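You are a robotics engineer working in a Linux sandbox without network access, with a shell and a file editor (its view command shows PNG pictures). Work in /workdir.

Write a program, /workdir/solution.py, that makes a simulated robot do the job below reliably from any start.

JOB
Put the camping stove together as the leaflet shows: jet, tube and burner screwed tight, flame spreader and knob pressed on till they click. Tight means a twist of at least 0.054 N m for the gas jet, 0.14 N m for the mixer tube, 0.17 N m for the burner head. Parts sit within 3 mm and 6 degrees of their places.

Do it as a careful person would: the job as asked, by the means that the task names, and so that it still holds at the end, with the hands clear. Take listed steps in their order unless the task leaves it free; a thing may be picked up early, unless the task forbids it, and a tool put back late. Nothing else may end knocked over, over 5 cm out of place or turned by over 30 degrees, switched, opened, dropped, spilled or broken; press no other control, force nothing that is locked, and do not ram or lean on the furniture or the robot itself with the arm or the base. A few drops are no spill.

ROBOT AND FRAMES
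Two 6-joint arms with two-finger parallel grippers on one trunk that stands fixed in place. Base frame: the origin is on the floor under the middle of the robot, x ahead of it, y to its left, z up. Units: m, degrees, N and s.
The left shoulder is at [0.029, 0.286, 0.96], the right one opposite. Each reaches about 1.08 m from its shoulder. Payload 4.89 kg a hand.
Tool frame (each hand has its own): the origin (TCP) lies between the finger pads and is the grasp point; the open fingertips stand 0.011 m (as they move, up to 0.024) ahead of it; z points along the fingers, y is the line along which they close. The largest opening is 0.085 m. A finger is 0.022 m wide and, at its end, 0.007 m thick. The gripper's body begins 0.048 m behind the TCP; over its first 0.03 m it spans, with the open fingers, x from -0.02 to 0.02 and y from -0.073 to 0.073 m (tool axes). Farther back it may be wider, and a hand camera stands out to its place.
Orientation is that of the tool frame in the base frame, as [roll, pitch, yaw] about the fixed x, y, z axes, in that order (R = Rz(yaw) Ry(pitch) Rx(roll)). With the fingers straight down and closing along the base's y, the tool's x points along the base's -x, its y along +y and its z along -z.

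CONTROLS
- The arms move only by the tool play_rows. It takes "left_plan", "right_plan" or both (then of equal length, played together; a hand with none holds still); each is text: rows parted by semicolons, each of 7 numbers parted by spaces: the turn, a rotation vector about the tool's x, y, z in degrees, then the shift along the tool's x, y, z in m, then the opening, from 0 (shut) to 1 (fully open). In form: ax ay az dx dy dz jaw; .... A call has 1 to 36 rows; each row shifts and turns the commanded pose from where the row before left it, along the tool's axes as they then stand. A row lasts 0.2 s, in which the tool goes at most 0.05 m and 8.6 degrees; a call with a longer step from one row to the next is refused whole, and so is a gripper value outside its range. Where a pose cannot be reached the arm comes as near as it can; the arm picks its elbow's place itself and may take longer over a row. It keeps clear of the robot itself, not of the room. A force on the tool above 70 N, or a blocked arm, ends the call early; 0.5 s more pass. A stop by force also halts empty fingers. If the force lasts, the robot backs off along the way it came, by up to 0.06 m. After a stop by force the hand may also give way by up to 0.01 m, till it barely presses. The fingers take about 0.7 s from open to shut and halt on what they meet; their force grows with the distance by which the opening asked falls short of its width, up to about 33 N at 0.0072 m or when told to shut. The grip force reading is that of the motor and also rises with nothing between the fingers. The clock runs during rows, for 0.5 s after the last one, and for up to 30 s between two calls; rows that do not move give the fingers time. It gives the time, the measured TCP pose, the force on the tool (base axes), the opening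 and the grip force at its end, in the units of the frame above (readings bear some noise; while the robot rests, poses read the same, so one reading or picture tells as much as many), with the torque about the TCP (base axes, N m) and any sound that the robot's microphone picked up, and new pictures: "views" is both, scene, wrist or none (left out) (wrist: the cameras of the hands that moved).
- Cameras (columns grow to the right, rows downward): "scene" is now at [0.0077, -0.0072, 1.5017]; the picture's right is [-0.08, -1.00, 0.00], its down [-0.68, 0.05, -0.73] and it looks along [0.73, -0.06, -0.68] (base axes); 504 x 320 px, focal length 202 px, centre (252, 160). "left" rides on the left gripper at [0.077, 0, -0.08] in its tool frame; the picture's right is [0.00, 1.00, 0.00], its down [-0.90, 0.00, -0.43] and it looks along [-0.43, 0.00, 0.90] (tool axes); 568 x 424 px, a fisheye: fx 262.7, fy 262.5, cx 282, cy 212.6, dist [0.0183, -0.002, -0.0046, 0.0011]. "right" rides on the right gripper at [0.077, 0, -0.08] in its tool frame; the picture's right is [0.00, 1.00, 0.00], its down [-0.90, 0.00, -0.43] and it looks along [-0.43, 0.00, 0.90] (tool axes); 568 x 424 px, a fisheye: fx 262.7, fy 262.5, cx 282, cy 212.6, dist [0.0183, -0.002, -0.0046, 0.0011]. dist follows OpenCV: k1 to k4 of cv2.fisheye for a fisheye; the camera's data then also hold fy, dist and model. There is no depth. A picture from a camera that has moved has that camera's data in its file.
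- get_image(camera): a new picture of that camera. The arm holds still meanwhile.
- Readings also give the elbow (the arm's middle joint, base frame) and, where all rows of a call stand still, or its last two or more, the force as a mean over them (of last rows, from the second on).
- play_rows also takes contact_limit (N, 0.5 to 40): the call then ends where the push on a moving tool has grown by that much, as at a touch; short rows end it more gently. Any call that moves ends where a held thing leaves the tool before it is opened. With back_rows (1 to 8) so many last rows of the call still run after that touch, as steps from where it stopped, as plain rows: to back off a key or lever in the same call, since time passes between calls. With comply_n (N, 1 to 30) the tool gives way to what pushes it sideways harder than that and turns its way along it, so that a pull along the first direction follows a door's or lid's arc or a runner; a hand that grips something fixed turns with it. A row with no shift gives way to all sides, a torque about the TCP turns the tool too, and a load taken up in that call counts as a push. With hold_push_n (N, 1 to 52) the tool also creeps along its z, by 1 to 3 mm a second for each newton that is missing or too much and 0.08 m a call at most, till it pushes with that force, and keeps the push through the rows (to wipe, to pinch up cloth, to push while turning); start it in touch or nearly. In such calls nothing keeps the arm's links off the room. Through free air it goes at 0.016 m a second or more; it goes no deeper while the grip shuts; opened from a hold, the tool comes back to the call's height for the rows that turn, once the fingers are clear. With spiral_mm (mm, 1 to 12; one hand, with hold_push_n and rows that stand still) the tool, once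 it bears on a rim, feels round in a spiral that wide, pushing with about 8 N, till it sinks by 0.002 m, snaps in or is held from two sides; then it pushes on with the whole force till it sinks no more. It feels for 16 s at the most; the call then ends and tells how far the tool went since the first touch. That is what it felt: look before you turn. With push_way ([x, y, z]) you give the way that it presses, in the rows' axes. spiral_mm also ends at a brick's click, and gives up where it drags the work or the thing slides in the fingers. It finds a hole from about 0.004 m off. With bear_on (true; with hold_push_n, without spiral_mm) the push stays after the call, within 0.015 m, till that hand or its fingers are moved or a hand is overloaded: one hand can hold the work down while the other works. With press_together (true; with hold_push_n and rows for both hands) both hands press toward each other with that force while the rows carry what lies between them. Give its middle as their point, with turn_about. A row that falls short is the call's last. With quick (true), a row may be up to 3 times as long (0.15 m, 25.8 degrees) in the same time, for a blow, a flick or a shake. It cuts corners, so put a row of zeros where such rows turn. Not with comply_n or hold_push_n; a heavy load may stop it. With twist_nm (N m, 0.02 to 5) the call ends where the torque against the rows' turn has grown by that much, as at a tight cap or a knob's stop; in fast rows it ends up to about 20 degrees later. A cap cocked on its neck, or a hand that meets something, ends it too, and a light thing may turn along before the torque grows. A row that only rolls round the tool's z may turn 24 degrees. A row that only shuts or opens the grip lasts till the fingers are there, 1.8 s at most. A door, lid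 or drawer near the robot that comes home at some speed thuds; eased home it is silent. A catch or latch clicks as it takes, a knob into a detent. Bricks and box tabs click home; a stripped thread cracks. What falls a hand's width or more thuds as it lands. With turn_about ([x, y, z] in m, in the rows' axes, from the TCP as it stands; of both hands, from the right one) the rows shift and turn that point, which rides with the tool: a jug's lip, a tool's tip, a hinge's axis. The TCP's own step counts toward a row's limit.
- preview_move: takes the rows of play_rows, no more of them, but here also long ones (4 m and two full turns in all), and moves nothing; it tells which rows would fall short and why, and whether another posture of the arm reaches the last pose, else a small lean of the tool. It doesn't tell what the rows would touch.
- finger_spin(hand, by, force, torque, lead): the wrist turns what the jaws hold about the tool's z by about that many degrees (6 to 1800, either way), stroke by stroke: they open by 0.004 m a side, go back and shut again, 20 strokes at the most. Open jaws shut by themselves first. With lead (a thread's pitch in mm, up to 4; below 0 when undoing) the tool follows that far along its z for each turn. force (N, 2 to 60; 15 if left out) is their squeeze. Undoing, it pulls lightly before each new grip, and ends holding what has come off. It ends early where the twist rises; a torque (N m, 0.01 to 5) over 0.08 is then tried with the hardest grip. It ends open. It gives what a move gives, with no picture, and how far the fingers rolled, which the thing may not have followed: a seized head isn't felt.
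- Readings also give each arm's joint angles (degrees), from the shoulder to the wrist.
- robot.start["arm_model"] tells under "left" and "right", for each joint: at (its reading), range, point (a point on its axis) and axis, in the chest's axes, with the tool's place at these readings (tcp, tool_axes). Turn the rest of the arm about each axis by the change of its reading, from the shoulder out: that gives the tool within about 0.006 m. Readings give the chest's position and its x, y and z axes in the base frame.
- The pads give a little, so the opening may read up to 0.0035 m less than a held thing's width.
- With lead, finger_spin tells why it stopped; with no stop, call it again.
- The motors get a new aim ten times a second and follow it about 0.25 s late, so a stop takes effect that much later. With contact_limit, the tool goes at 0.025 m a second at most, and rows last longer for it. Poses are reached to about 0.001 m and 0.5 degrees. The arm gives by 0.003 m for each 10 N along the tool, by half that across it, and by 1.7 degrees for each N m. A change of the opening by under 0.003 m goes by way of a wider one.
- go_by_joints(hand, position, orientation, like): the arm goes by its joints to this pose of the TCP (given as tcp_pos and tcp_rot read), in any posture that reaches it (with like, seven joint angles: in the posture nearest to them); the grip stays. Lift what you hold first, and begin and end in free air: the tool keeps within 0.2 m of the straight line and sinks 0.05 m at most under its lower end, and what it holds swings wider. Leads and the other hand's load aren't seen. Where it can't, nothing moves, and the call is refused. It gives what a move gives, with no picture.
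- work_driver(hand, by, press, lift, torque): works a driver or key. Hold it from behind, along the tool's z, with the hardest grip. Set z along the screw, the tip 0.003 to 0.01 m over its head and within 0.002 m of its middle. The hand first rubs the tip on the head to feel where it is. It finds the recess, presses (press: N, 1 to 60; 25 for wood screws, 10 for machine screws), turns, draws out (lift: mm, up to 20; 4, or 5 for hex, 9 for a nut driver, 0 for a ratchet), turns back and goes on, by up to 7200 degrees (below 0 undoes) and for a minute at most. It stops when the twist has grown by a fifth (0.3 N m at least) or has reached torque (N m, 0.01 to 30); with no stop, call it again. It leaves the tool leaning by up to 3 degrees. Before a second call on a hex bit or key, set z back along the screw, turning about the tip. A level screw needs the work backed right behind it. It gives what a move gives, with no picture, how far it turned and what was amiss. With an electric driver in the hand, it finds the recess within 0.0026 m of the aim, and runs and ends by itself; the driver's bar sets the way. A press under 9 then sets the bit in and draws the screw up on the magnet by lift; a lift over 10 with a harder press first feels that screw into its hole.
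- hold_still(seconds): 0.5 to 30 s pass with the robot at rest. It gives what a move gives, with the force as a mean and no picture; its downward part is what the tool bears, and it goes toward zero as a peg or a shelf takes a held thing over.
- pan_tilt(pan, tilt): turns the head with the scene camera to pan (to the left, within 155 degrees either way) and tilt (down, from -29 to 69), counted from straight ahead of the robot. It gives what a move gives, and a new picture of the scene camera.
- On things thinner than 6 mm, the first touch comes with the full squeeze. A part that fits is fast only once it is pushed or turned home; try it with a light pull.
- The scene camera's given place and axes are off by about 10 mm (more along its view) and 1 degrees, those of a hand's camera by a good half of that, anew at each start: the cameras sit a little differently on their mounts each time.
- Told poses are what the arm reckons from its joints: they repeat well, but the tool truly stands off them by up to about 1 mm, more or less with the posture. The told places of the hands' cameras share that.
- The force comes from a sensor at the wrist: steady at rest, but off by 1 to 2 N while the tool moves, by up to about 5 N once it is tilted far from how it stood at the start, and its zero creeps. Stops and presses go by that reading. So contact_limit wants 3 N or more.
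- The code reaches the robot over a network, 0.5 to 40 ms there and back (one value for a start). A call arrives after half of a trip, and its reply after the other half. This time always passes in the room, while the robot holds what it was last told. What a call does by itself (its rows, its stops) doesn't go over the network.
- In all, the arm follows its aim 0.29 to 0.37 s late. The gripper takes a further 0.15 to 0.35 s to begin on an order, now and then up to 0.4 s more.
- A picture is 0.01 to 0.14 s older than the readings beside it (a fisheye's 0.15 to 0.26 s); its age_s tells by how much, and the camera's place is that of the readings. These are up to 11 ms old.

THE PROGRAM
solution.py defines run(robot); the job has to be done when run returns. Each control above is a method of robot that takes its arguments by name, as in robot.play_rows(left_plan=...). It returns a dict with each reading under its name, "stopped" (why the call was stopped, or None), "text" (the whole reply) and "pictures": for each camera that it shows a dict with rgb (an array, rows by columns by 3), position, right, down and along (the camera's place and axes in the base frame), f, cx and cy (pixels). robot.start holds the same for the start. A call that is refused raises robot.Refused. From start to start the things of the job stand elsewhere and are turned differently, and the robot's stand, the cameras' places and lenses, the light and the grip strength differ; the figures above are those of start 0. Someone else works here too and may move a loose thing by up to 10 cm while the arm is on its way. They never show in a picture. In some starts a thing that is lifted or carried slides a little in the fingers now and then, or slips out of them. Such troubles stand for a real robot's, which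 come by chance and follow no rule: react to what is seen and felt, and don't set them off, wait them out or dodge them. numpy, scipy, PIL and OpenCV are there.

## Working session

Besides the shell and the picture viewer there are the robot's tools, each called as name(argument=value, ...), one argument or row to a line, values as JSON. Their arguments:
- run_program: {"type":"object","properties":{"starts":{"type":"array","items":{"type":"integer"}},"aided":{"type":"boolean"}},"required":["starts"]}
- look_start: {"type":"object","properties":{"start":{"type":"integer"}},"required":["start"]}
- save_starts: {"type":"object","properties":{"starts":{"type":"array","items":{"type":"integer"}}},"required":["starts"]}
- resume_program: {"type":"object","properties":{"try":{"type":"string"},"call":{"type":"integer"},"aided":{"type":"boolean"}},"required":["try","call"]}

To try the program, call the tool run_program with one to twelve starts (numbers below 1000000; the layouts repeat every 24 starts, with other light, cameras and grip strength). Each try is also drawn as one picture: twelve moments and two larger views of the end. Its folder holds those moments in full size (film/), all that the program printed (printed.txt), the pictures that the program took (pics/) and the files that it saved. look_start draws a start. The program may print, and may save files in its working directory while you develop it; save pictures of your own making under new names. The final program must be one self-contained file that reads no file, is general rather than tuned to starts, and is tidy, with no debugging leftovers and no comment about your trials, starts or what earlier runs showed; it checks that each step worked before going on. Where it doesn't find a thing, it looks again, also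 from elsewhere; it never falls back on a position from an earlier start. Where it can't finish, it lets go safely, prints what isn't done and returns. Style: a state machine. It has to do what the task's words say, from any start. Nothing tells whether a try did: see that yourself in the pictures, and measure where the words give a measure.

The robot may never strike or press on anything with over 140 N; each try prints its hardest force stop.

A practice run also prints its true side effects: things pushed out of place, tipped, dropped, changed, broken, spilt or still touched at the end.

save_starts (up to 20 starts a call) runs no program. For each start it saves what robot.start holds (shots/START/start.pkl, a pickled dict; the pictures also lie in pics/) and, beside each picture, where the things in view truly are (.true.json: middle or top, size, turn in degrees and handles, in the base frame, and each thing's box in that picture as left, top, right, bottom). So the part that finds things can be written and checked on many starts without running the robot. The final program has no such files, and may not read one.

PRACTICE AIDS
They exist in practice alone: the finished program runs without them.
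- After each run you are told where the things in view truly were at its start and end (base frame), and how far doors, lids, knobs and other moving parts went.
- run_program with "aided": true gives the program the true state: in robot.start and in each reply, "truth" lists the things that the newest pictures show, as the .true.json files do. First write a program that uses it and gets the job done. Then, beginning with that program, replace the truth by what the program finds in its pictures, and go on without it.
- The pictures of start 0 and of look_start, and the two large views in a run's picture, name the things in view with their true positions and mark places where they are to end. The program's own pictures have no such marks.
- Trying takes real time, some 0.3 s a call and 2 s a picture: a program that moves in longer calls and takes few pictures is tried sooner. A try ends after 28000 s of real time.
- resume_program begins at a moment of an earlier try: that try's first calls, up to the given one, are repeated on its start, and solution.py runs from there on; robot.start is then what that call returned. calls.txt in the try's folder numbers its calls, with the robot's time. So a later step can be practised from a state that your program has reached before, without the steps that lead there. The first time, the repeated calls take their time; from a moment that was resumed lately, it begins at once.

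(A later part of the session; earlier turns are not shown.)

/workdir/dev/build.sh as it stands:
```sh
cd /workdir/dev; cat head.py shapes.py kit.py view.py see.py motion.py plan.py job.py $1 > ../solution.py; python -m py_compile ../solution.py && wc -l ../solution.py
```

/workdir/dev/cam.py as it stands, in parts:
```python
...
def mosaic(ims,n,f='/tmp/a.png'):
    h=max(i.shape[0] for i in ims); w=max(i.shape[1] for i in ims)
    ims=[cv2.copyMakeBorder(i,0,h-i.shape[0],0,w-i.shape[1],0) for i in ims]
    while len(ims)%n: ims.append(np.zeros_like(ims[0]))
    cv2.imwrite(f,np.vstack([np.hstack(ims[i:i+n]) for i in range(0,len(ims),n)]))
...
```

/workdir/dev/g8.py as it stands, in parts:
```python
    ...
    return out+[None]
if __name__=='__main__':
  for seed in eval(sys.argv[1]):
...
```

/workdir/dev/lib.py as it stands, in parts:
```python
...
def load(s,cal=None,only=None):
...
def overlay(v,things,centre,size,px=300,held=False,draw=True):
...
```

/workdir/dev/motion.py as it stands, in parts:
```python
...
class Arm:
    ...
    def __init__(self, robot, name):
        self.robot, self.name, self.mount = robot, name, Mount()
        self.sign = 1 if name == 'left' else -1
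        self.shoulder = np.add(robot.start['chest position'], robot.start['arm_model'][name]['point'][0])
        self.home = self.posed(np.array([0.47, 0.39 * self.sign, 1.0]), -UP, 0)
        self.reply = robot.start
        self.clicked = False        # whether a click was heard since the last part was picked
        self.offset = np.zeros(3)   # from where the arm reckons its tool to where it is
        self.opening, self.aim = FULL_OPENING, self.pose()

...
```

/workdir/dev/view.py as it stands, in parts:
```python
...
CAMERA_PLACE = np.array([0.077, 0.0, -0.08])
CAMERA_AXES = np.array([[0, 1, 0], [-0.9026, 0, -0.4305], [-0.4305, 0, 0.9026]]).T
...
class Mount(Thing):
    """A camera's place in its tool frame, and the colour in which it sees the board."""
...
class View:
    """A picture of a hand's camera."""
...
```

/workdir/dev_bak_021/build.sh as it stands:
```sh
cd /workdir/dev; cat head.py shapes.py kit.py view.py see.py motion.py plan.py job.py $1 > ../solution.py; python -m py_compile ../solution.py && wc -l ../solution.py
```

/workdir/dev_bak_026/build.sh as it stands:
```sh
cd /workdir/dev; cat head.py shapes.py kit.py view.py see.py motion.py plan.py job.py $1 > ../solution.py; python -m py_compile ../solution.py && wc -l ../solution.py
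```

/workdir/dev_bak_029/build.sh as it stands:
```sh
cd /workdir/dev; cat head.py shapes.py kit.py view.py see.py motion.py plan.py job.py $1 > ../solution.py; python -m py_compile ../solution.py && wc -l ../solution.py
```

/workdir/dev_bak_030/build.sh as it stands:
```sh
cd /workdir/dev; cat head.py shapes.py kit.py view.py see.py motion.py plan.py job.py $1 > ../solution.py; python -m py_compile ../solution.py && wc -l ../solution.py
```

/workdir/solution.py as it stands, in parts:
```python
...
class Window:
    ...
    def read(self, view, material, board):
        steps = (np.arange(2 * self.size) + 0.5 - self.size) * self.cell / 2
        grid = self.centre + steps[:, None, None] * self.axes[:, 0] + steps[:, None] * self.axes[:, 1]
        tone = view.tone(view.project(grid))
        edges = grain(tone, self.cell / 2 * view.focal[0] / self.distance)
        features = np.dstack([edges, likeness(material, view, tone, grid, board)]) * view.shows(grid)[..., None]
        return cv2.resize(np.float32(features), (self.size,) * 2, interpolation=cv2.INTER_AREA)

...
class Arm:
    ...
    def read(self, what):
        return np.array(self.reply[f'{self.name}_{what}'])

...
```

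```bash
cd /workdir/dev; export OMP_NUM_THREADS=1 OPENBLAS_NUM_THREADS=1; cat g15.py; awk -v p="^@screw.*tube" '$0~p{f=1} /^@(check|recover)/{f=0} f' ../runs/030_start18/log.txt | cut -c1-170 | tail -34; grep "  stove" ../runs/030_start18/log.txt | tail -4
```

```text
import re,glob,os,numpy as np
A=[];B=[];C=[]
for d in sorted(glob.glob('/workdir/runs/02[1456]_start*')):
    L=open(d+'/log.txt').read().split('\n'); cur=None; out=[]
    for l in L+['@end']:
        if l.startswith('@'):
            if cur and any(r[1] for r in cur):
                R=cur; wmin=np.median([r[3] for r in R if r[1]]); op=[r for r in R if r[3]>wmin+.003]
                rest=[r[2] for r in op if r[0]==3]; sw=[r[2] for r in op if r[0]>12]; gr=[a[2] for a,b in zip(R,R[1:]) if a[0]==1 and b[1]]
                z=np.mean(rest); A+=[x-z for x in rest]; B+=[x-z for x in sw]; C+=[x-z for x in gr]
                slow=[r[2]-z for r in R if r[1] and r[0]==3]; out.append(f"{name} z{z:5.2f} med{np.median(sw)-z:5.2f} last{slow[-1]:.2f} max{max(slow):.2f}")
            cur=[] if l.startswith('@screw') else None; name=l.split()[3][:4] if cur is not None else ''
        elif cur is not None and l.startswith('  #'):
            cur.append((int(re.search(r' n(\d+) ',l)[1]),'hold=' in l,float(re.search(r'Tz=(\S+)',l)[1]),float(re.search(r'w=(\S+)',l)[1])))
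    print(os.path.basename(d),' | '.join(out))
for n,x in(('rest',A),('swing',B),('grip',C)): print(n,len(x),np.mean(x).round(3),np.std(x).round(3),np.min(x).round(2),np.max(x).round(2))
  #379 L 772.7 n15  p=0.8777,-0.0007,0.8213 r=180.0,8.1,-147.3 F=-0.7,-0.4,0.0 Tz=-0.05 w=0.0345  
  #380 L 774.0 n3  p=0.8776,-0.0009,0.8223 r=179.9,8.2,-150.5 F=-0.8,0.0,-0.8 Tz=-0.07 w=0.0348  
  #381 L 775.5 n1  p=0.8774,-0.0008,0.8215 r=-180.0,8.2,-150.5 F=-0.5,0.0,-0.6 Tz=-0.08 w=0.0213  
  #382 L 779.2 n15 twis=0.08 hold=4 p=0.8796,0.0033,0.8212 r=179.8,8.1,89.5 F=3.4,-1.3,3.6 Tz=0.02 w=0.0213  
  #383 L 780.2 n1  p=0.8794,0.0033,0.8212 r=179.8,8.0,89.4 F=2.7,-0.4,1.0 Tz=0.01 w=0.0213  
  #384 L 781.5 n1  p=0.879,0.0033,0.8212 r=179.8,8.0,89.4 F=-0.7,-0.5,0.7 Tz=-0.02 w=0.0336  
  #385 L 785.2 n15  p=0.8782,-0.0027,0.8214 r=179.4,8.0,-147.2 F=-0.3,0.2,-0.6 Tz=-0.07 w=0.0336  
  #386 L 786.6 n3  p=0.8779,-0.0013,0.8219 r=179.7,7.9,-150.6 F=-0.3,0.0,-0.2 Tz=-0.06 w=0.0336  
  #387 L 787.9 n3  p=0.8777,-0.0007,0.8209 r=179.7,7.9,-150.6 F=-0.4,0.2,-0.3 Tz=-0.07 w=0.0336  
  #388 L 789.4 n1  p=0.8777,-0.0005,0.8209 r=179.7,7.9,-150.6 F=-1.0,0.8,0.1 Tz=-0.09 w=0.0219  
  #389 L 793.2 n15 twis=0.08 hold=4 p=0.8797,0.0012,0.8203 r=-179.8,7.6,89.7 F=-5.4,0.7,4.1 Tz=0.04 w=0.0216  
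  #390 L 794.1 n1  p=0.8797,0.0013,0.8203 r=-179.8,7.6,89.6 F=-4.0,-1.6,0.5 Tz=0.03 w=0.0216  
  #391 L 795.4 n1  p=0.8805,0.0021,0.8202 r=-179.8,7.6,89.6 F=-0.5,-0.4,0.8 Tz=-0.03 w=0.0336  
  #392 L 799.1 n15  p=0.8778,0.0003,0.8204 r=-179.4,7.5,-147.2 F=-0.9,0.2,-0.5 Tz=-0.07 w=0.0336  
  #393 L 800.5 n3  p=0.8777,-0.0001,0.821 r=-179.7,8.0,-150.7 F=-0.2,0.2,-0.7 Tz=-0.06 w=0.0336  
  #394 L 801.8 n3  p=0.8777,-0.0002,0.8211 r=-179.7,8.0,-150.7 F=-0.1,0.4,-0.2 Tz=-0.07 w=0.0336  
  #395 L 803.1 n3  p=0.8779,-0.0013,0.8217 r=-179.7,8.0,-150.7 F=-0.3,0.0,-0.7 Tz=-0.07 w=0.0336  
  #396 L 804.5 n3  p=0.8779,-0.0012,0.8217 r=-179.7,8.0,-150.7 F=-0.2,-0.1,-0.6 Tz=-0.06 w=0.0336  
  #397 L 805.8 n1  p=0.8777,-0.0006,0.8214 r=-179.7,8.0,-150.7 F=-0.2,0.0,-0.7 Tz=-0.06 w=0.0216  
  #398 L 806.8 n15 twis=0.08 hold=4 p=0.8772,-0.0004,0.8211 r=-179.8,8.1,-157.2 F=-1.7,0.1,0.0 Tz=-0.17 w=0.0219 stopped in row 3 (left hand): the torque grew by the amou
  #399 L 808.1 n3 hold=15.5 p=0.8777,-0.0006,0.8194 r=-179.6,8.3,-158.6 F=-3.9,1.9,13.7 Tz=-0.02 w=0.0216  
  #400 L 809.5 n3 hold=15.5 p=0.878,0.0001,0.818 r=-179.5,8.5,-161.6 F=-4.3,1.8,13.8 Tz=0.01 w=0.0216  
  #401 L 810.8 n3 hold=15.5 p=0.8784,0.0002,0.8156 r=-179.6,8.3,-164.6 F=-0.3,-0.2,12.5 Tz=0.04 w=0.0219  
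  #402 L 812.1 n3 hold=15.5 p=0.8787,0.0003,0.8134 r=-179.6,8.2,-167.7 F=-0.6,1.0,12.2 Tz=-0.02 w=0.0219  
  #403 L 813.5 n3 hold=15.5 p=0.8789,0.0003,0.8109 r=-179.5,8.5,-171.0 F=-1.0,0.3,12.0 Tz=-0.05 w=0.0219  
  #404 L 814.8 n3 hold=15.5 p=0.8788,0.0004,0.8087 r=-179.5,8.4,-173.6 F=-1.6,-0.1,13.0 Tz=-0.05 w=0.0219  
  #405 L 816.1 n3 hold=15.5 p=0.879,0.0004,0.8082 r=-179.5,8.2,-176.6 F=-2.7,-0.2,15.6 Tz=0.04 w=0.0219  
  #406 L 817.4 n3 hold=15.5 p=0.8789,0.0004,0.8081 r=-179.7,8.4,-179.7 F=-0.8,-1.0,14.4 Tz=0.11 w=0.0216  
  #407 L 818.8 n3 hold=15.5 p=0.8788,0.0004,0.8081 r=-179.7,8.2,177.7 F=-1.3,-0.8,14.9 Tz=0.13 w=0.0216  
  #408 L 820.1 n3 hold=15.5 p=0.8785,0.0005,0.8081 r=-179.6,8.1,174.4 F=-1.0,-0.4,14.6 Tz=0.11 w=0.0216  
  #409 L 821.4 n3 hold=15.5 p=0.8778,0.0008,0.8081 r=-179.6,8.3,171.7 F=-2.5,0.0,15.2 Tz=0.13 w=0.0216  
  #410 L 822.4 n1  p=0.8779,0.0008,0.8081 r=-179.5,8.0,171.4 F=-2.7,-0.7,9.9 Tz=0.08 w=0.0216  
  #411 L 823.9 n1  p=0.8779,0.0009,0.808 r=-179.5,8.0,171.4 F=-0.3,-0.6,-0.1 Tz=-0.05 w=0.0339  
  #412 L 825.4 n4  p=0.8777,0.0008,0.8371 r=-179.5,8.0,170.9 F=-0.4,0.1,-0.5 Tz=-0.08 w=0.0339  
  stove [879.69   0.33 750.3 ] yaw -1.3 share 0.35 ([0.874, 0.001, 0.77], -91.0)
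  stove [879.8    0.44 750.27] yaw -1.2 share 0.31 ([0.874, 0.001, 0.77], -91.0)
  stove [879.86   0.49 749.82] yaw -1.3 share 0.34 ([0.874, 0.001, 0.77], -91.0)
  stove [879.68   0.27 750.09] yaw -1.2 share 0.32 ([0.874, 0.001, 0.77], -91.0)
```

```bash
cd /workdir; sh dev/build.sh; awk 'length>120' solution.py; grep -nE "open\(|pickle|truth|import " solution.py; python -m pyflakes solution.py 2>/dev/null; md5sum solution.py; cp solution.py /workdir/dev/final_a.py
python - <<'E'
import ast,re
s=open('/workdir/solution.py').read(); t=ast.parse(s)
names=[n.name for n in ast.walk(t) if isinstance(n,(ast.FunctionDef,ast.ClassDef))]
names+=[x.id for n in t.body if isinstance(n,ast.Assign) for tg in n.targets for x in ast.walk(tg) if isinstance(x,ast.Name)]
print([n for n in set(names) if len(re.findall(r'\b'+n+r'\b',s))<2])
E
```

```text
2108 ../solution.py
2:from copy import copy
3:from dataclasses import dataclass, replace
4:from functools import cache
5:from itertools import product
7:import cv2
8:import numpy as np
9:from scipy.spatial.transform import Rotation
1334:    def is_open(self, points):
1341:        return self.is_open(spots[..., None, :] + np.vstack(rings))
1578:    places = [place for place in places if terrain.is_open(place.skin(4 * MM))]
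b53dca47f0e1b3fce4550098c5f666c4  solution.py
['__getitem__']
```

run_program(
  starts=[240,481,722,963,1204,1445],
  aided=false,
)

```text
start 240: the program ran to its end; ended at 1293 s after 661 calls; force stops 0; side effects: none; picture: runs/032_start240/film.png
truly, at the start (base frame, m): pot support middle [0.882, -0.211, 0.805], turned 180.0 degrees; pot support middle [0.882, -0.263, 0.805], turned 180.0 degrees; pot support middle [0.882, -0.315, 0.805], turned 180.0 degrees; priming dish middle [0.793, 0.156, 0.753], turned 67.0 degrees; wick ring middle [0.67, -0.133, 0.745], turned 20.0 degrees; air collar middle [0.69, 0.171, 0.747], turned 141.0 degrees; wind guard middle [0.9, 0.025, 0.76], turned -90.0 degrees; gas jet middle [0.963, 0.158, 0.749], turned 46.0 degrees; mixer tube middle [0.908, 0.096, 0.774], turned -161.0 degrees; burner head middle [0.704, -0.329, 0.766], turned -50.0 degrees; flame spreader middle [0.794, -0.411, 0.751], turned -36.0 degrees; valve knob middle [0.942, -0.36, 0.754], turned -176.0 degrees
truly, at the end (base frame, m): pot support middle [0.805, -0.138, 0.816], turned -121.0 degrees; pot support middle [0.876, -0.101, 0.816], turned -1.0 degrees; pot support middle [0.806, -0.059, 0.816], turned 119.0 degrees; priming dish middle [0.829, -0.099, 0.771], turned -31.0 degrees; wick ring middle [0.83, -0.098, 0.774], turned 13.0 degrees; air collar middle [0.83, -0.099, 0.791], turned 74.0 degrees; wind guard middle [0.829, -0.098, 0.822], turned -103.0 degrees; mixer tube middle [0.83, -0.099, 0.804], turned -178.0 degrees; burner head middle [0.83, -0.099, 0.83], turned -61.0 degrees; flame spreader middle [0.83, -0.099, 0.847], turned -13.0 degrees; valve knob middle [0.752, -0.098, 0.783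], turned -66.0 degrees
The stove is put together.

start 481: the program ran to its end; ended at 1267 s after 641 calls; force stops 0; side effects: none; picture: runs/032_start481/film.png
truly, at the start (base frame, m): pot support middle [0.882, -0.161, 0.805], turned 180.0 degrees; pot support middle [0.882, -0.213, 0.805], turned 180.0 degrees; pot support middle [0.882, -0.265, 0.805], turned 180.0 degrees; priming dish middle [0.685, -0.106, 0.752], turned 0.0 degrees; wick ring middle [0.681, 0.072, 0.751], turned -178.0 degrees; air collar middle [0.858, 0.21, 0.753], turned -164.0 degrees; wind guard middle [0.917, 0.131, 0.76], turned -160.0 degrees; gas jet middle [0.711, 0.239, 0.749], turned 54.0 degrees; mixer tube middle [0.679, 0.0, 0.763], turned 34.0 degrees; burner head middle [0.783, -0.169, 0.766], turned -143.0 degrees; flame spreader middle [0.733, -0.261, 0.762], turned -12.0 degrees; valve knob middle [0.681, -0.216, 0.749], turned -116.0 degrees; stove base middle [0.824, -0.05, 0.77], turned -90.0 degrees; stove kit board middle [0.825, -0.05, 0.754], turned -90.0 degrees
truly, at the end (base frame, m): pot support middle [0.809, -0.091, 0.816], turned -122.0 degrees; pot support middle [0.811, -0.009, 0.816], turned 118.0 degrees; pot support middle [0.878, -0.052, 0.816], turned -2.0 degrees; priming dish middle [0.831, -0.051, 0.771], turned 2.0 degrees; wick ring middle [0.832, -0.051, 0.774], turned -162.0 degrees; air collar middle [0.832, -0.05, 0.791], turned 76.0 degrees; wind guard middle [0.832, -0.051, 0.822], turned -175.0 degrees; mixer tube middle [0.832, -0.051, 0.804], turned 36.0 degrees; burner head middle [0.832, -0.051, 0.83], turned -149.0 degrees; flame spreader middle [0.832, -0.051, 0.847], turned -1.0 degrees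; valve knob middle [0.754, -0.048, 0.783], turned -105.0 degrees; door middle [0.2, -0.722, 0.999], turned to 0.0 degrees (shut 0.0, open 100.0)
truly, parts that move: door turns from 0 (shut) to 100 (open) degrees: 0 at the start, 0 to 0 on the way, 0 at the end
The stove is put together.

start 722: the program ran to its end; ended at 1309 s after 655 calls; force stops 0; side effects: none; picture: runs/032_start722/film.png
truly, at the start (base frame, m): pot support middle [0.932, -0.209, 0.805], turned -180.0 degrees; pot support middle [0.932, -0.261, 0.805], turned -180.0 degrees; pot support middle [0.932, -0.313, 0.805], turned -180.0 degrees; priming dish middle [0.887, 0.059, 0.755], turned 180.0 degrees; wick ring middle [0.716, -0.105, 0.745], turned -145.0 degrees; air collar middle [0.713, 0.044, 0.747], turned 73.0 degrees; wind guard middle [0.727, -0.023, 0.755], turned 106.0 degrees; gas jet middle [0.99, 0.06, 0.76], turned 151.0 degrees; mixer tube middle [0.855, -0.266, 0.774], turned -106.0 degrees; burner head middle [0.727, -0.322, 0.755], turned -10.0 degrees; flame spreader middle [0.824, -0.389, 0.751], turned 140.0 degrees; valve knob middle [1.003, -0.189, 0.76], turned -164.0 degrees; stove base middle [0.874, -0.1, 0.77], turned -90.0 degrees
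truly, at the end (base frame, m): pot support middle [0.857, -0.141, 0.816], turned -121.0 degrees; pot support middle [0.856, -0.061, 0.816], turned 119.0 degrees; pot support middle [0.926, -0.102, 0.816], turned 0.0 degrees; priming dish middle [0.879, -0.1, 0.771], turned 143.0 degrees; wick ring middle [0.88, -0.1, 0.774], turned -154.0 degrees; air collar middle [0.879, -0.101, 0.791], turned 50.0 degrees; wind guard middle [0.879, -0.101, 0.822], turned 108.0 degrees; gas jet middle [0.879, -0.101, 0.792], turned 180.0 degrees; mixer tube middle [0.879, -0.101, 0.804], turned -96.0 degrees; burner head middle [0.879, -0.101, 0.83], turned -27.0 degrees; flame spreader middle [0.879, -0.101, 0.847], turned 143.0 degrees; valve knob middle [0.801, -0.1, 0.783], turned -153.0 degrees; door middle [0.25, -0.772, 0.999], turned to 0.0 degrees (shut 0.0, open 100.0)
truly, parts that move: door turns from 0 (shut) to 100 (open) degrees: 0 at the start, 0 to 0 on the way, 0 at the end
The stove is put together.

start 963: the program ran to its end; ended at 1455 s after 739 calls; force stops 0; side effects: none; picture: runs/032_start963/film.png
truly, at the start (base frame, m): pot support middle [0.932, -0.061, 0.805], turned 180.0 degrees; pot support middle [0.932, -0.113, 0.805], turned 180.0 degrees; pot support middle [0.932, -0.165, 0.805], turned 180.0 degrees; priming dish middle [0.734, 0.003, 0.752], turned -94.0 degrees; wick ring middle [0.733, 0.238, 0.751], turned -48.0 degrees; air collar middle [0.718, 0.117, 0.747], turned 11.0 degrees; wind guard middle [0.937, 0.353, 0.749], turned 166.0 degrees; gas jet middle [0.784, 0.275, 0.76], turned -175.0 degrees; mixer tube middle [0.987, 0.101, 0.774], turned -9.0 degrees; burner head middle [0.796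, -0.226, 0.757], turned -120.0 degrees; flame spreader middle [0.946, -0.233, 0.751], turned -57.0 degrees; valve knob middle [0.871, -0.087, 0.76], turned 13.0 degrees; stove base middle [0.874, 0.05, 0.77], turned -90.0 degrees
truly, at the end (base frame, m): pot support middle [0.924, 0.044, 0.816], turned -2.0 degrees; pot support middle [0.858, 0.089, 0.816], turned 118.0 degrees; pot support middle [0.855, 0.009, 0.816], turned -123.0 degrees; priming dish middle [0.879, 0.048, 0.771], turned -120.0 degrees; wick ring middle [0.878, 0.049, 0.774], turned -68.0 degrees; air collar middle [0.879, 0.048, 0.791], turned -4.0 degrees; wind guard middle [0.879, 0.049, 0.822], turned 140.0 degrees; mixer tube middle [0.879, 0.048, 0.804], turned -12.0 degrees; burner head middle [0.879, 0.048, 0.83], turned -28.0 degrees; flame spreader middle [0.879, 0.048, 0.847], turned -36.0 degrees; valve knob middle [0.801, 0.051, 0.783], turned 32.0 degrees; door middle [0.25, -0.622, 0.999], turned to 0.0 degrees (shut 0.0, open 100.0)
truly, parts that move: door turns from 0 (shut) to 100 (open) degrees: 0 at the start, 0 to 0 on the way, 0 at the end
inspect: the air collar is no longer where it was
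The stove is put together.

start 1204: the program ran to its end; ended at 1733 s after 887 calls; force stops 0; side effects: none; picture: runs/032_start1204/film.png
truly, at the start (base frame, m): pot support middle [0.932, -0.111, 0.805], turned 180.0 degrees; pot support middle [0.932, -0.163, 0.805], turned 180.0 degrees; pot support middle [0.932, -0.215, 0.805], turned 180.0 degrees; priming dish middle [0.752, 0.049, 0.755], turned -98.0 degrees; wick ring middle [0.946, 0.335, 0.745], turned 109.0 degrees; air collar middle [1.032, 0.258, 0.747], turned -162.0 degrees; wind guard middle [0.739, 0.154, 0.758], turned -147.0 degrees; gas jet middle [0.99, 0.177, 0.76], turned 63.0 degrees; mixer tube middle [0.731, -0.14, 0.763], turned 118.0 degrees; burner head middle [0.718, -0.047, 0.755], turned -31.0 degrees; flame spreader middle [0.764, -0.219, 0.762], turned -169.0 degrees; valve knob middle [0.873, -0.11, 0.76], turned 2.0 degrees
truly, at the end (base frame, m): pot support middle [0.862, 0.04, 0.816], turned 119.0 degrees; pot support middle [0.929, -0.001, 0.816], turned -1.0 degrees; pot support middle [0.86, -0.04, 0.816], turned -121.0 degrees; priming dish middle [0.883, -0.001, 0.771], turned -106.0 degrees; wick ring middle [0.883, 0.0, 0.774], turned 84.0 degrees; air collar middle [0.882, 0.0, 0.791], turned 175.0 degrees; wind guard middle [0.882, -0.001, 0.822], turned 7.0 degrees; mixer tube middle [0.882, -0.001, 0.804], turned 131.0 degrees; burner head middle [0.882, -0.001, 0.83], turned -70.0 degrees; flame spreader middle [0.882, -0.001, 0.847], turned -147.0 degrees; valve knob middle [0.804, 0.001, 0.783], turned 13.0 degrees; door middle [0.25, -0.672, 0.999], turned to 0.0 degrees (shut 0.0, open 100.0)
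truly, parts that move: door turns from 0 (shut) to 100 (open) degrees: 0 at the start, 0 to 0 on the way, 0 at the end
inspect: the gas jet is no longer where it was
The stove is put together.

start 1445: the program ran to its end; ended at 1801 s after 704 calls; force stops 0; side effects: none; picture: runs/032_start1445/film.png
truly, at the start (base frame, m): pot support middle [0.932, -0.111, 0.805], turned 180.0 degrees; pot support middle [0.932, -0.163, 0.805], turned 180.0 degrees; pot support middle [0.932, -0.215, 0.805], turned 180.0 degrees; priming dish middle [0.733, 0.032, 0.752], turned 170.0 degrees; wick ring middle [0.94, 0.256, 0.753], turned 9.0 degrees; air collar middle [0.991, 0.058, 0.758], turned -117.0 degrees; wind guard middle [0.735, 0.2, 0.756], turned -110.0 degrees; gas jet middle [0.747, -0.076, 0.76], turned 97.0 degrees; mixer tube middle [0.831, 0.19, 0.774], turned 143.0 degrees; burner head middle [0.779, -0.133, 0.766], turned -95.0 degrees; flame spreader middle [0.722, -0.242, 0.754], turned 97.0 degrees; valve knob middle [0.988, -0.272, 0.749], turned 151.0 degrees
truly, at the end (base frame, m): pot support middle [0.932, -0.111, 0.805], turned 180.0 degrees; pot support middle [0.932, -0.215, 0.805], turned 180.0 degrees; priming dish middle [0.881, 0.0, 0.771], turned -169.0 degrees; wick ring middle [0.88, 0.0, 0.774], turned 67.0 degrees; air collar middle [0.991, 0.058, 0.758], turned -117.0 degrees; wind guard middle [0.735, 0.2, 0.756], turned -110.0 degrees; gas jet middle [0.775, 0.1, 0.76], turned -73.0 degrees; mixer tube middle [0.831, 0.19, 0.774], turned 143.0 degrees; burner head middle [0.779, -0.133, 0.766], turned -95.0 degrees; flame spreader middle [0.722, -0.242, 0.754], turned 97.0 degrees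; valve knob middle [0.988, -0.272, 0.749], turned 151.0 degrees; door middle [0.25, -0.672, 0.999], turned to 0.0 degrees (shut 0.0, open 100.0)
truly, parts that move: door turns from 0 (shut) to 100 (open) degrees: 0 at the start, 0 to 0 on the way, 0 at the end
inspect: the wick ring is no longer where it was
check: the gas jet is not on its place
inspect: no headway with the gas jet
inspect: no headway with the gas jet
inspect: no headway with the gas jet
inspect: no headway with the gas jet
inspect: no headway with the gas jet
inspect: no headway with the gas jet
Not done: gas jet, mixer tube, air collar, wind guard, burner head, flame spreader, valve knob, pot support, pot support, pot support
```

```bash
cd /workdir/runs/032_start1445; ls; ls pics | wc -l; ls pics | head -8; sed -n 85,260p calls.txt | cut -c1-110 | paste - - | head -100
```

```text
calls.txt
film
film.png
pics
printed.txt
solution.py
382
000_left.json
000_left.png
000_right.json
000_right.png
000_scene.json
000_scene.png
006_left.json
006_left.png
85 189.1 s play_rows	86 189.1 s get_image
87 191.6 s play_rows	88 191.7 s get_image
89 194.2 s play_rows	90 194.2 s get_image
91 198.7 s play_rows	92 205.9 s play_rows
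93 207.4 s play_rows	94 207.4 s get_image
95 210.0 s play_rows	96 210.0 s get_image
97 212.5 s play_rows	98 212.5 s get_image
99 216.0 s play_rows	100 217.5 s play_rows
101 217.5 s get_image	102 220.0 s play_rows
103 220.1 s get_image	104 222.6 s play_rows
105 222.6 s get_image	106 259.1 s play_rows
107 264.7 s play_rows	108 266.2 s play_rows
109 266.2 s get_image	110 268.7 s play_rows
111 268.8 s get_image	112 271.3 s play_rows
113 271.3 s get_image	114 278.6 s play_rows
115 278.6 s get_image	116 280.0 s play_rows
117 281.3 s play_rows	118 283.4 s play_rows
119 284.9 s play_rows	120 286.6 s play_rows
121 293.1 s play_rows	122 293.2 s get_image
123 298.6 s play_rows	124 298.7 s get_image
125 300.9 s play_rows	126 302.3 s play_rows
127 303.6 s play_rows	128 304.9 s play_rows
129 306.7 s play_rows	130 307.6 s play_rows
131 309.1 s play_rows	132 310.6 s play_rows
133 315.3 s play_rows	134 316.8 s play_rows
135 316.9 s get_image	136 319.4 s play_rows
137 319.4 s get_image	138 321.9 s play_rows
139 322.0 s get_image	140 326.7 s play_rows
141 328.2 s play_rows	142 328.2 s get_image
143 330.8 s play_rows	144 330.8 s get_image
145 333.3 s play_rows	146 333.3 s get_image
147 339.5 s play_rows	148 339.5 s get_image
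149 340.9 s play_rows	150 342.2 s play_rows
151 344.3 s play_rows	152 345.6 s play_rows
153 347.3 s play_rows	154 354.2 s play_rows
155 354.2 s get_image	156 359.7 s play_rows
157 359.7 s get_image	158 362.3 s play_rows
159 363.6 s play_rows	160 364.9 s play_rows
161 366.6 s play_rows	162 367.7 s play_rows
163 369.2 s play_rows	164 370.6 s play_rows
165 371.9 s play_rows	166 373.2 s play_rows
167 374.8 s play_rows	168 375.9 s play_rows
169 377.4 s play_rows	170 378.7 s play_rows
171 380.0 s play_rows	172 381.3 s play_rows
173 382.6 s play_rows	174 383.5 s play_rows
175 384.8 s play_rows	176 386.1 s play_rows
177 387.4 s play_rows	178 388.8 s play_rows
179 390.1 s play_rows	180 391.4 s play_rows
181 392.3 s play_rows	182 393.6 s play_rows
183 394.9 s play_rows	184 396.2 s play_rows
185 397.5 s play_rows	186 398.9 s play_rows
187 400.1 s play_rows	188 401.0 s play_rows
189 402.4 s play_rows	190 403.9 s play_rows
191 408.6 s play_rows	192 410.1 s play_rows
193 410.1 s get_image	194 412.6 s play_rows
195 412.6 s get_image	196 415.2 s play_rows
197 415.2 s get_image	198 417.6 s play_rows
199 418.5 s play_rows	200 419.4 s play_rows
201 420.9 s play_rows	202 425.4 s play_rows
203 426.9 s play_rows	204 426.9 s get_image
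205 429.4 s play_rows	206 429.5 s get_image
207 432.0 s play_rows	208 432.0 s get_image
209 435.2 s play_rows	210 436.7 s play_rows
211 436.8 s get_image	212 439.3 s play_rows
213 439.3 s get_image	214 441.8 s play_rows
215 441.8 s get_image	216 446.7 s play_rows
217 452.7 s play_rows	218 454.3 s play_rows
219 454.3 s get_image	220 456.8 s play_rows
221 456.8 s get_image	222 459.4 s play_rows
223 459.4 s get_image	224 462.6 s play_rows
225 464.1 s play_rows	226 464.1 s get_image
227 466.6 s play_rows	228 466.7 s get_image
229 469.2 s play_rows	230 469.2 s get_image
231 478.5 s play_rows	232 480.0 s play_rows
233 480.0 s get_image	234 482.6 s play_rows
235 482.6 s get_image	236 485.1 s play_rows
237 485.1 s get_image	238 517.0 s play_rows
239 518.5 s play_rows	240 518.6 s get_image
241 521.1 s play_rows	242 521.1 s get_image
243 523.6 s play_rows	244 523.7 s get_image
245 556.8 s play_rows	246 556.8 s get_image
247 558.1 s play_rows	248 559.5 s play_rows
249 560.8 s play_rows	250 562.1 s play_rows
251 564.2 s play_rows	252 565.5 s play_rows
253 567.2 s play_rows	254 571.8 s play_rows
255 573.3 s play_rows	256 574.6 s play_rows
257 575.9 s play_rows	258 577.3 s play_rows
259 579.3 s play_rows	260 580.2 s play_rows
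```

View /workdir/runs/032_start1445/film.png

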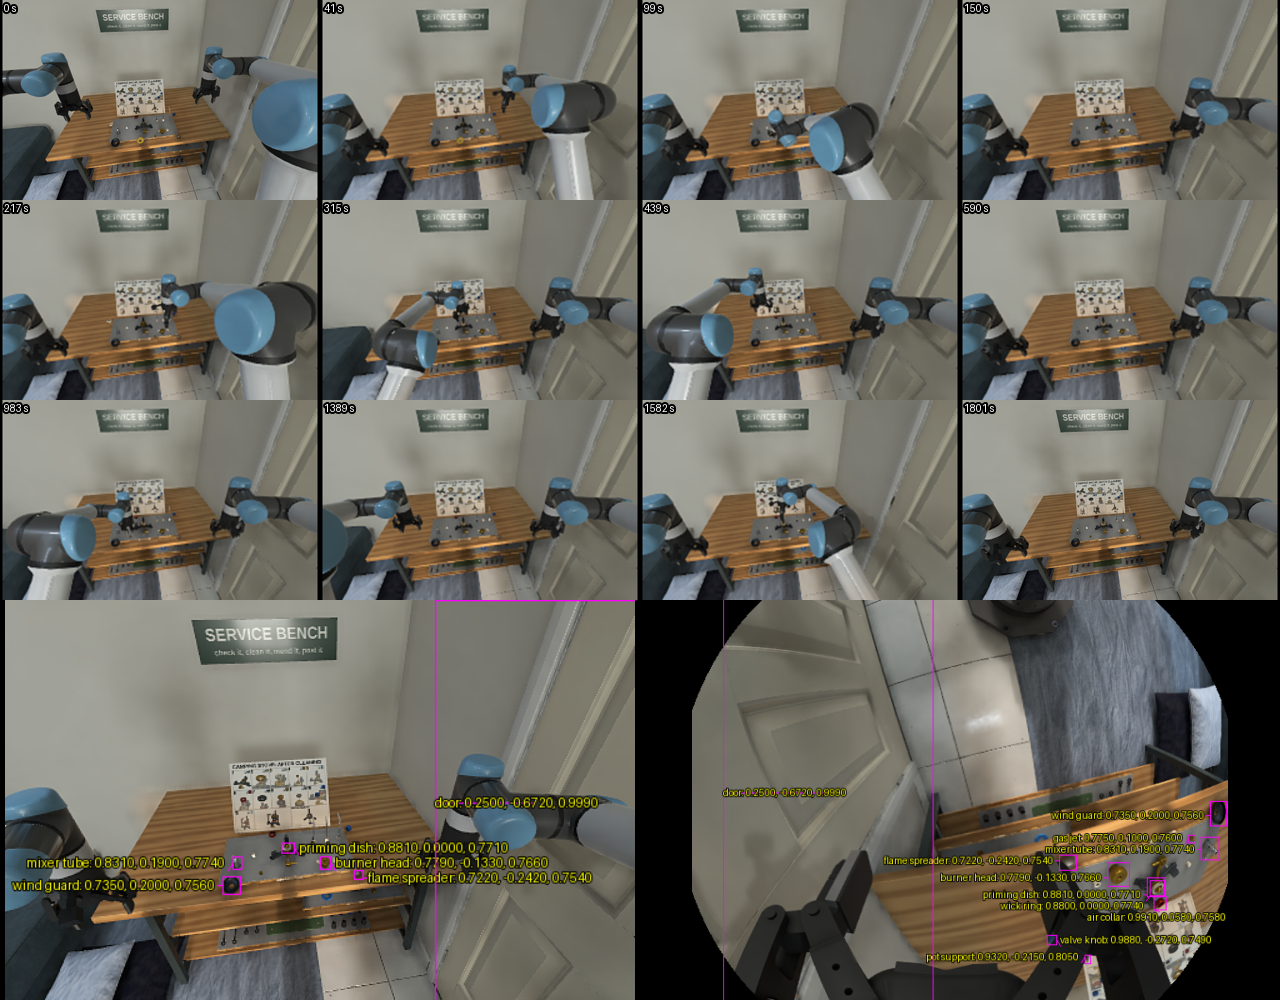

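```bash
cd /workdir/dev; export OMP_NUM_THREADS=1 OPENBLAS_NUM_THREADS=1; ls ../runs/032_start1445/pics | grep png | tr '\n' ' ' | sed 's/.png//g; s/_left/L/g; s/_right/R/g'; echo; cat ../runs/032_start1445/pics/193_*.json 2>/dev/null| head -40;  sed -n 260,704p ../runs/032_start1445/calls.txt | awk '{d=$2-p; p=$2; if(d>15) print $1,$2,"gap",d}' | tr '\n' ';'
```

```text
000L 000R 000_scene 006L 008L 011L 014L 017L 019L 025R 027R 030R 033R 036R 038R 042R 044R 047R 050R 058R 060R 074R 076R 078R 083L 086L 088L 097L 099L 102L 105L 107L 110L 115R 117R 119R 123R 125R 127R 132L 134L 136L 139L 146L 149L 161L 163L 165L 168L 170L 173L 175L 183L 185L 223L 225L 228L 235L 237L 239L 242L 245L 247L 251R 253R 255R 259R 261R 263R 266R 268R 270R 274R 276R 278R 281R 302L 304L 306L 309L 325L 327L 329L 332L 351L 353L 355L 358L 374L 376L 378L 381L 400L 402L 404L 407L 426L 428L 430L 433L 450L 452L 454L 457L 473L 475L 477L 480L 499L 501L 503L 506L 520L 522L 524L 527L 547L 549L 551L 554L 556L 558L 562R 564R 566R 570R 572R 574R 577R 579R 581R 589L 592L 594L 597L 599L 601L 605R 607R 609R 612R 614R 616R 619R 621R 623R 632L 634L 636L 639L 641L 643L 647R 649R 651R 654R 656R 658R 661R 663R 665R 674L 676L 678L 681L 683L 685L 689R 691R 693R 696R 698R 700R 703R 705R 707R 716L 718L 720L 723L 725L 727L 731R 733R 735R 738R 740R 742R 745R 747R 749R 
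260 580.2 gap 580.2;271 637.6 gap 35.1;293 706.0 gap 35;318 776.2 gap 34.9;340 842.1 gap 34.9;365 912.2 gap 34.9;390 982.8 gap 34.9;413 1050.5 gap 34.9;435 1117.4 gap 34.9;460 1187.4 gap 34.9;480 1250.6 gap 34.9;535 1376.1 gap 35.5;576 1481.8 gap 35.5;617 1582.1 gap 31.3;658 1688.4 gap 35.5;699 1794.4 gap 35.5;
```

```bash
cd /workdir/dev; export OMP_NUM_THREADS=1 OPENBLAS_NUM_THREADS=1; cat ../runs/032_start1445/pics/223_left.json; cat > crop.py <<'E'
from lib import *
import json
def pview(d,n):
    f=glob.glob(f'/workdir/runs/{d}/pics/{n:03d}_[lr]*.png')[0]; c=json.load(open(f[:-4]+'.json')); c['rgb']=cv2.imread(f)[:,:,::-1]
    R=np.array([c['right'],c['down'],c['along']]).T@CAMERA_AXES.T
    return View(c,np.array(c['position'])-R@CAMERA_PLACE,.085,Mount())
def crop(d,n,p,size=.06,px=250):
    m=overlay(pview(d,n),[],p,size,px); cv2.putText(m,str(n),(3,14),0,.5,(0,255,255)); return m
if __name__=='__main__':
    d=sys.argv[1]; mosaic([crop(d,n,p,s) for ns,p,s in eval(sys.argv[2]) for n in ns],5)
E
python crop.py 032_start1445 '[((132,134,136),(.747,-.076,.76),.06),((146,149,161,163,165),(.88,0,.795),.08),((168,170,173,175),(.88,0,.795),.08),((183,185,223,225,228),(.88,0,.795),.08),((274,276,278),(.88,0,.795),.08)]'
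```

```text
{"position": [0.9224, 0.0592, 0.9448], "right": [0.6594, -0.7455, 0.0975], "down": [-0.7119, -0.5775, 0.3995], "along": [-0.2415, -0.3328, -0.9115], "f": 262.7, "cx": 282.0, "cy": 212.6, "fy": 262.5, "dist": [0.0183, -0.002, -0.0046, 0.0011], "model": "fisheye", "age_s": 0.19}
```

View /tmp/a.png

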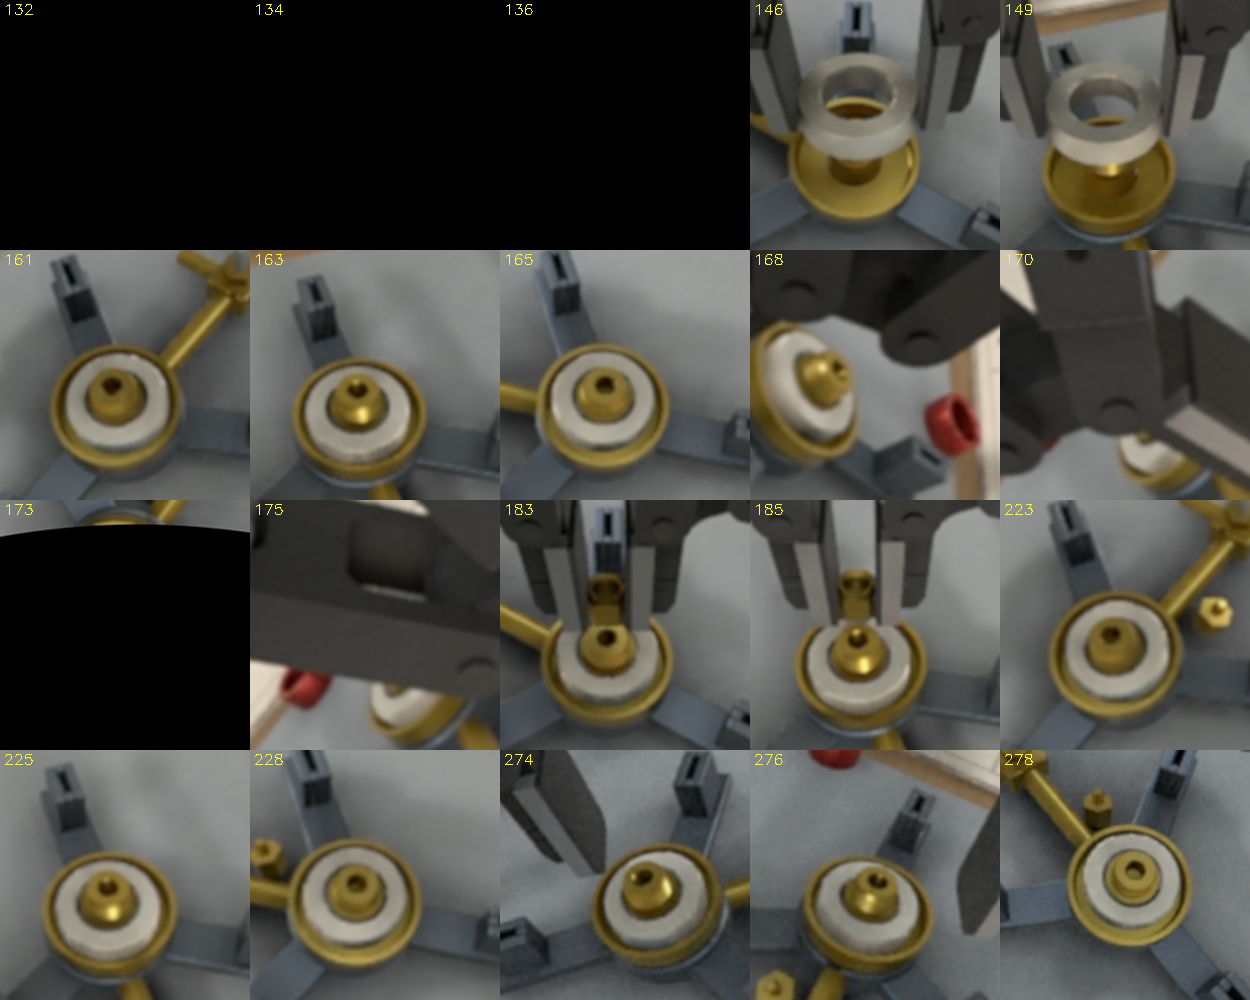

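```bash
cd /workdir/dev; export OMP_NUM_THREADS=1 OPENBLAS_NUM_THREADS=1; python crop.py 032_start1445 '[((168,170,173,175),(.747,-.076,.76),.035),((183,185),(.88,0,.812),.035),((223,228,278),(.835,-.016,.76),.05),((302,304,306,309,325,327,329,332,547,549,551),(.775,.1,.76),.05)]'; grep -E "refit|plan |LOWER|SLID|seated" ../runs/0*_start5/log.txt ../runs/0*_start29/log.txt 2>/dev/null | grep -iE "jet|747|74[5-9]\.[0-9]* +-7" | cut -c1-200 | head -20
```

```text
../runs/024_start29/log.txt:  refit True [746.88 -76.07 760.09] tilt 0 score 0.92 sh 0.27 ([0.747, -0.076, 0.76], 0)
../runs/024_start29/log.txt:  LOWER gas jet offset [ 1.71  4.7  -0.  ] miss [2.24 4.69 3.18] push [0.  0.  1.7] aimed 0.0
../runs/024_start29/log.txt:  LOWER gas jet offset [-1.72 -4.7   0.02] miss [-1.76 -4.51  3.18] push [-0.2  0.   1.6] aimed 0.0
../runs/024_start29/log.txt:  LOWER gas jet offset [0. 0. 0.] miss [-0.17 -0.11 -0.32] push [-0.4 -0.2  0.7] aimed 1.2
```

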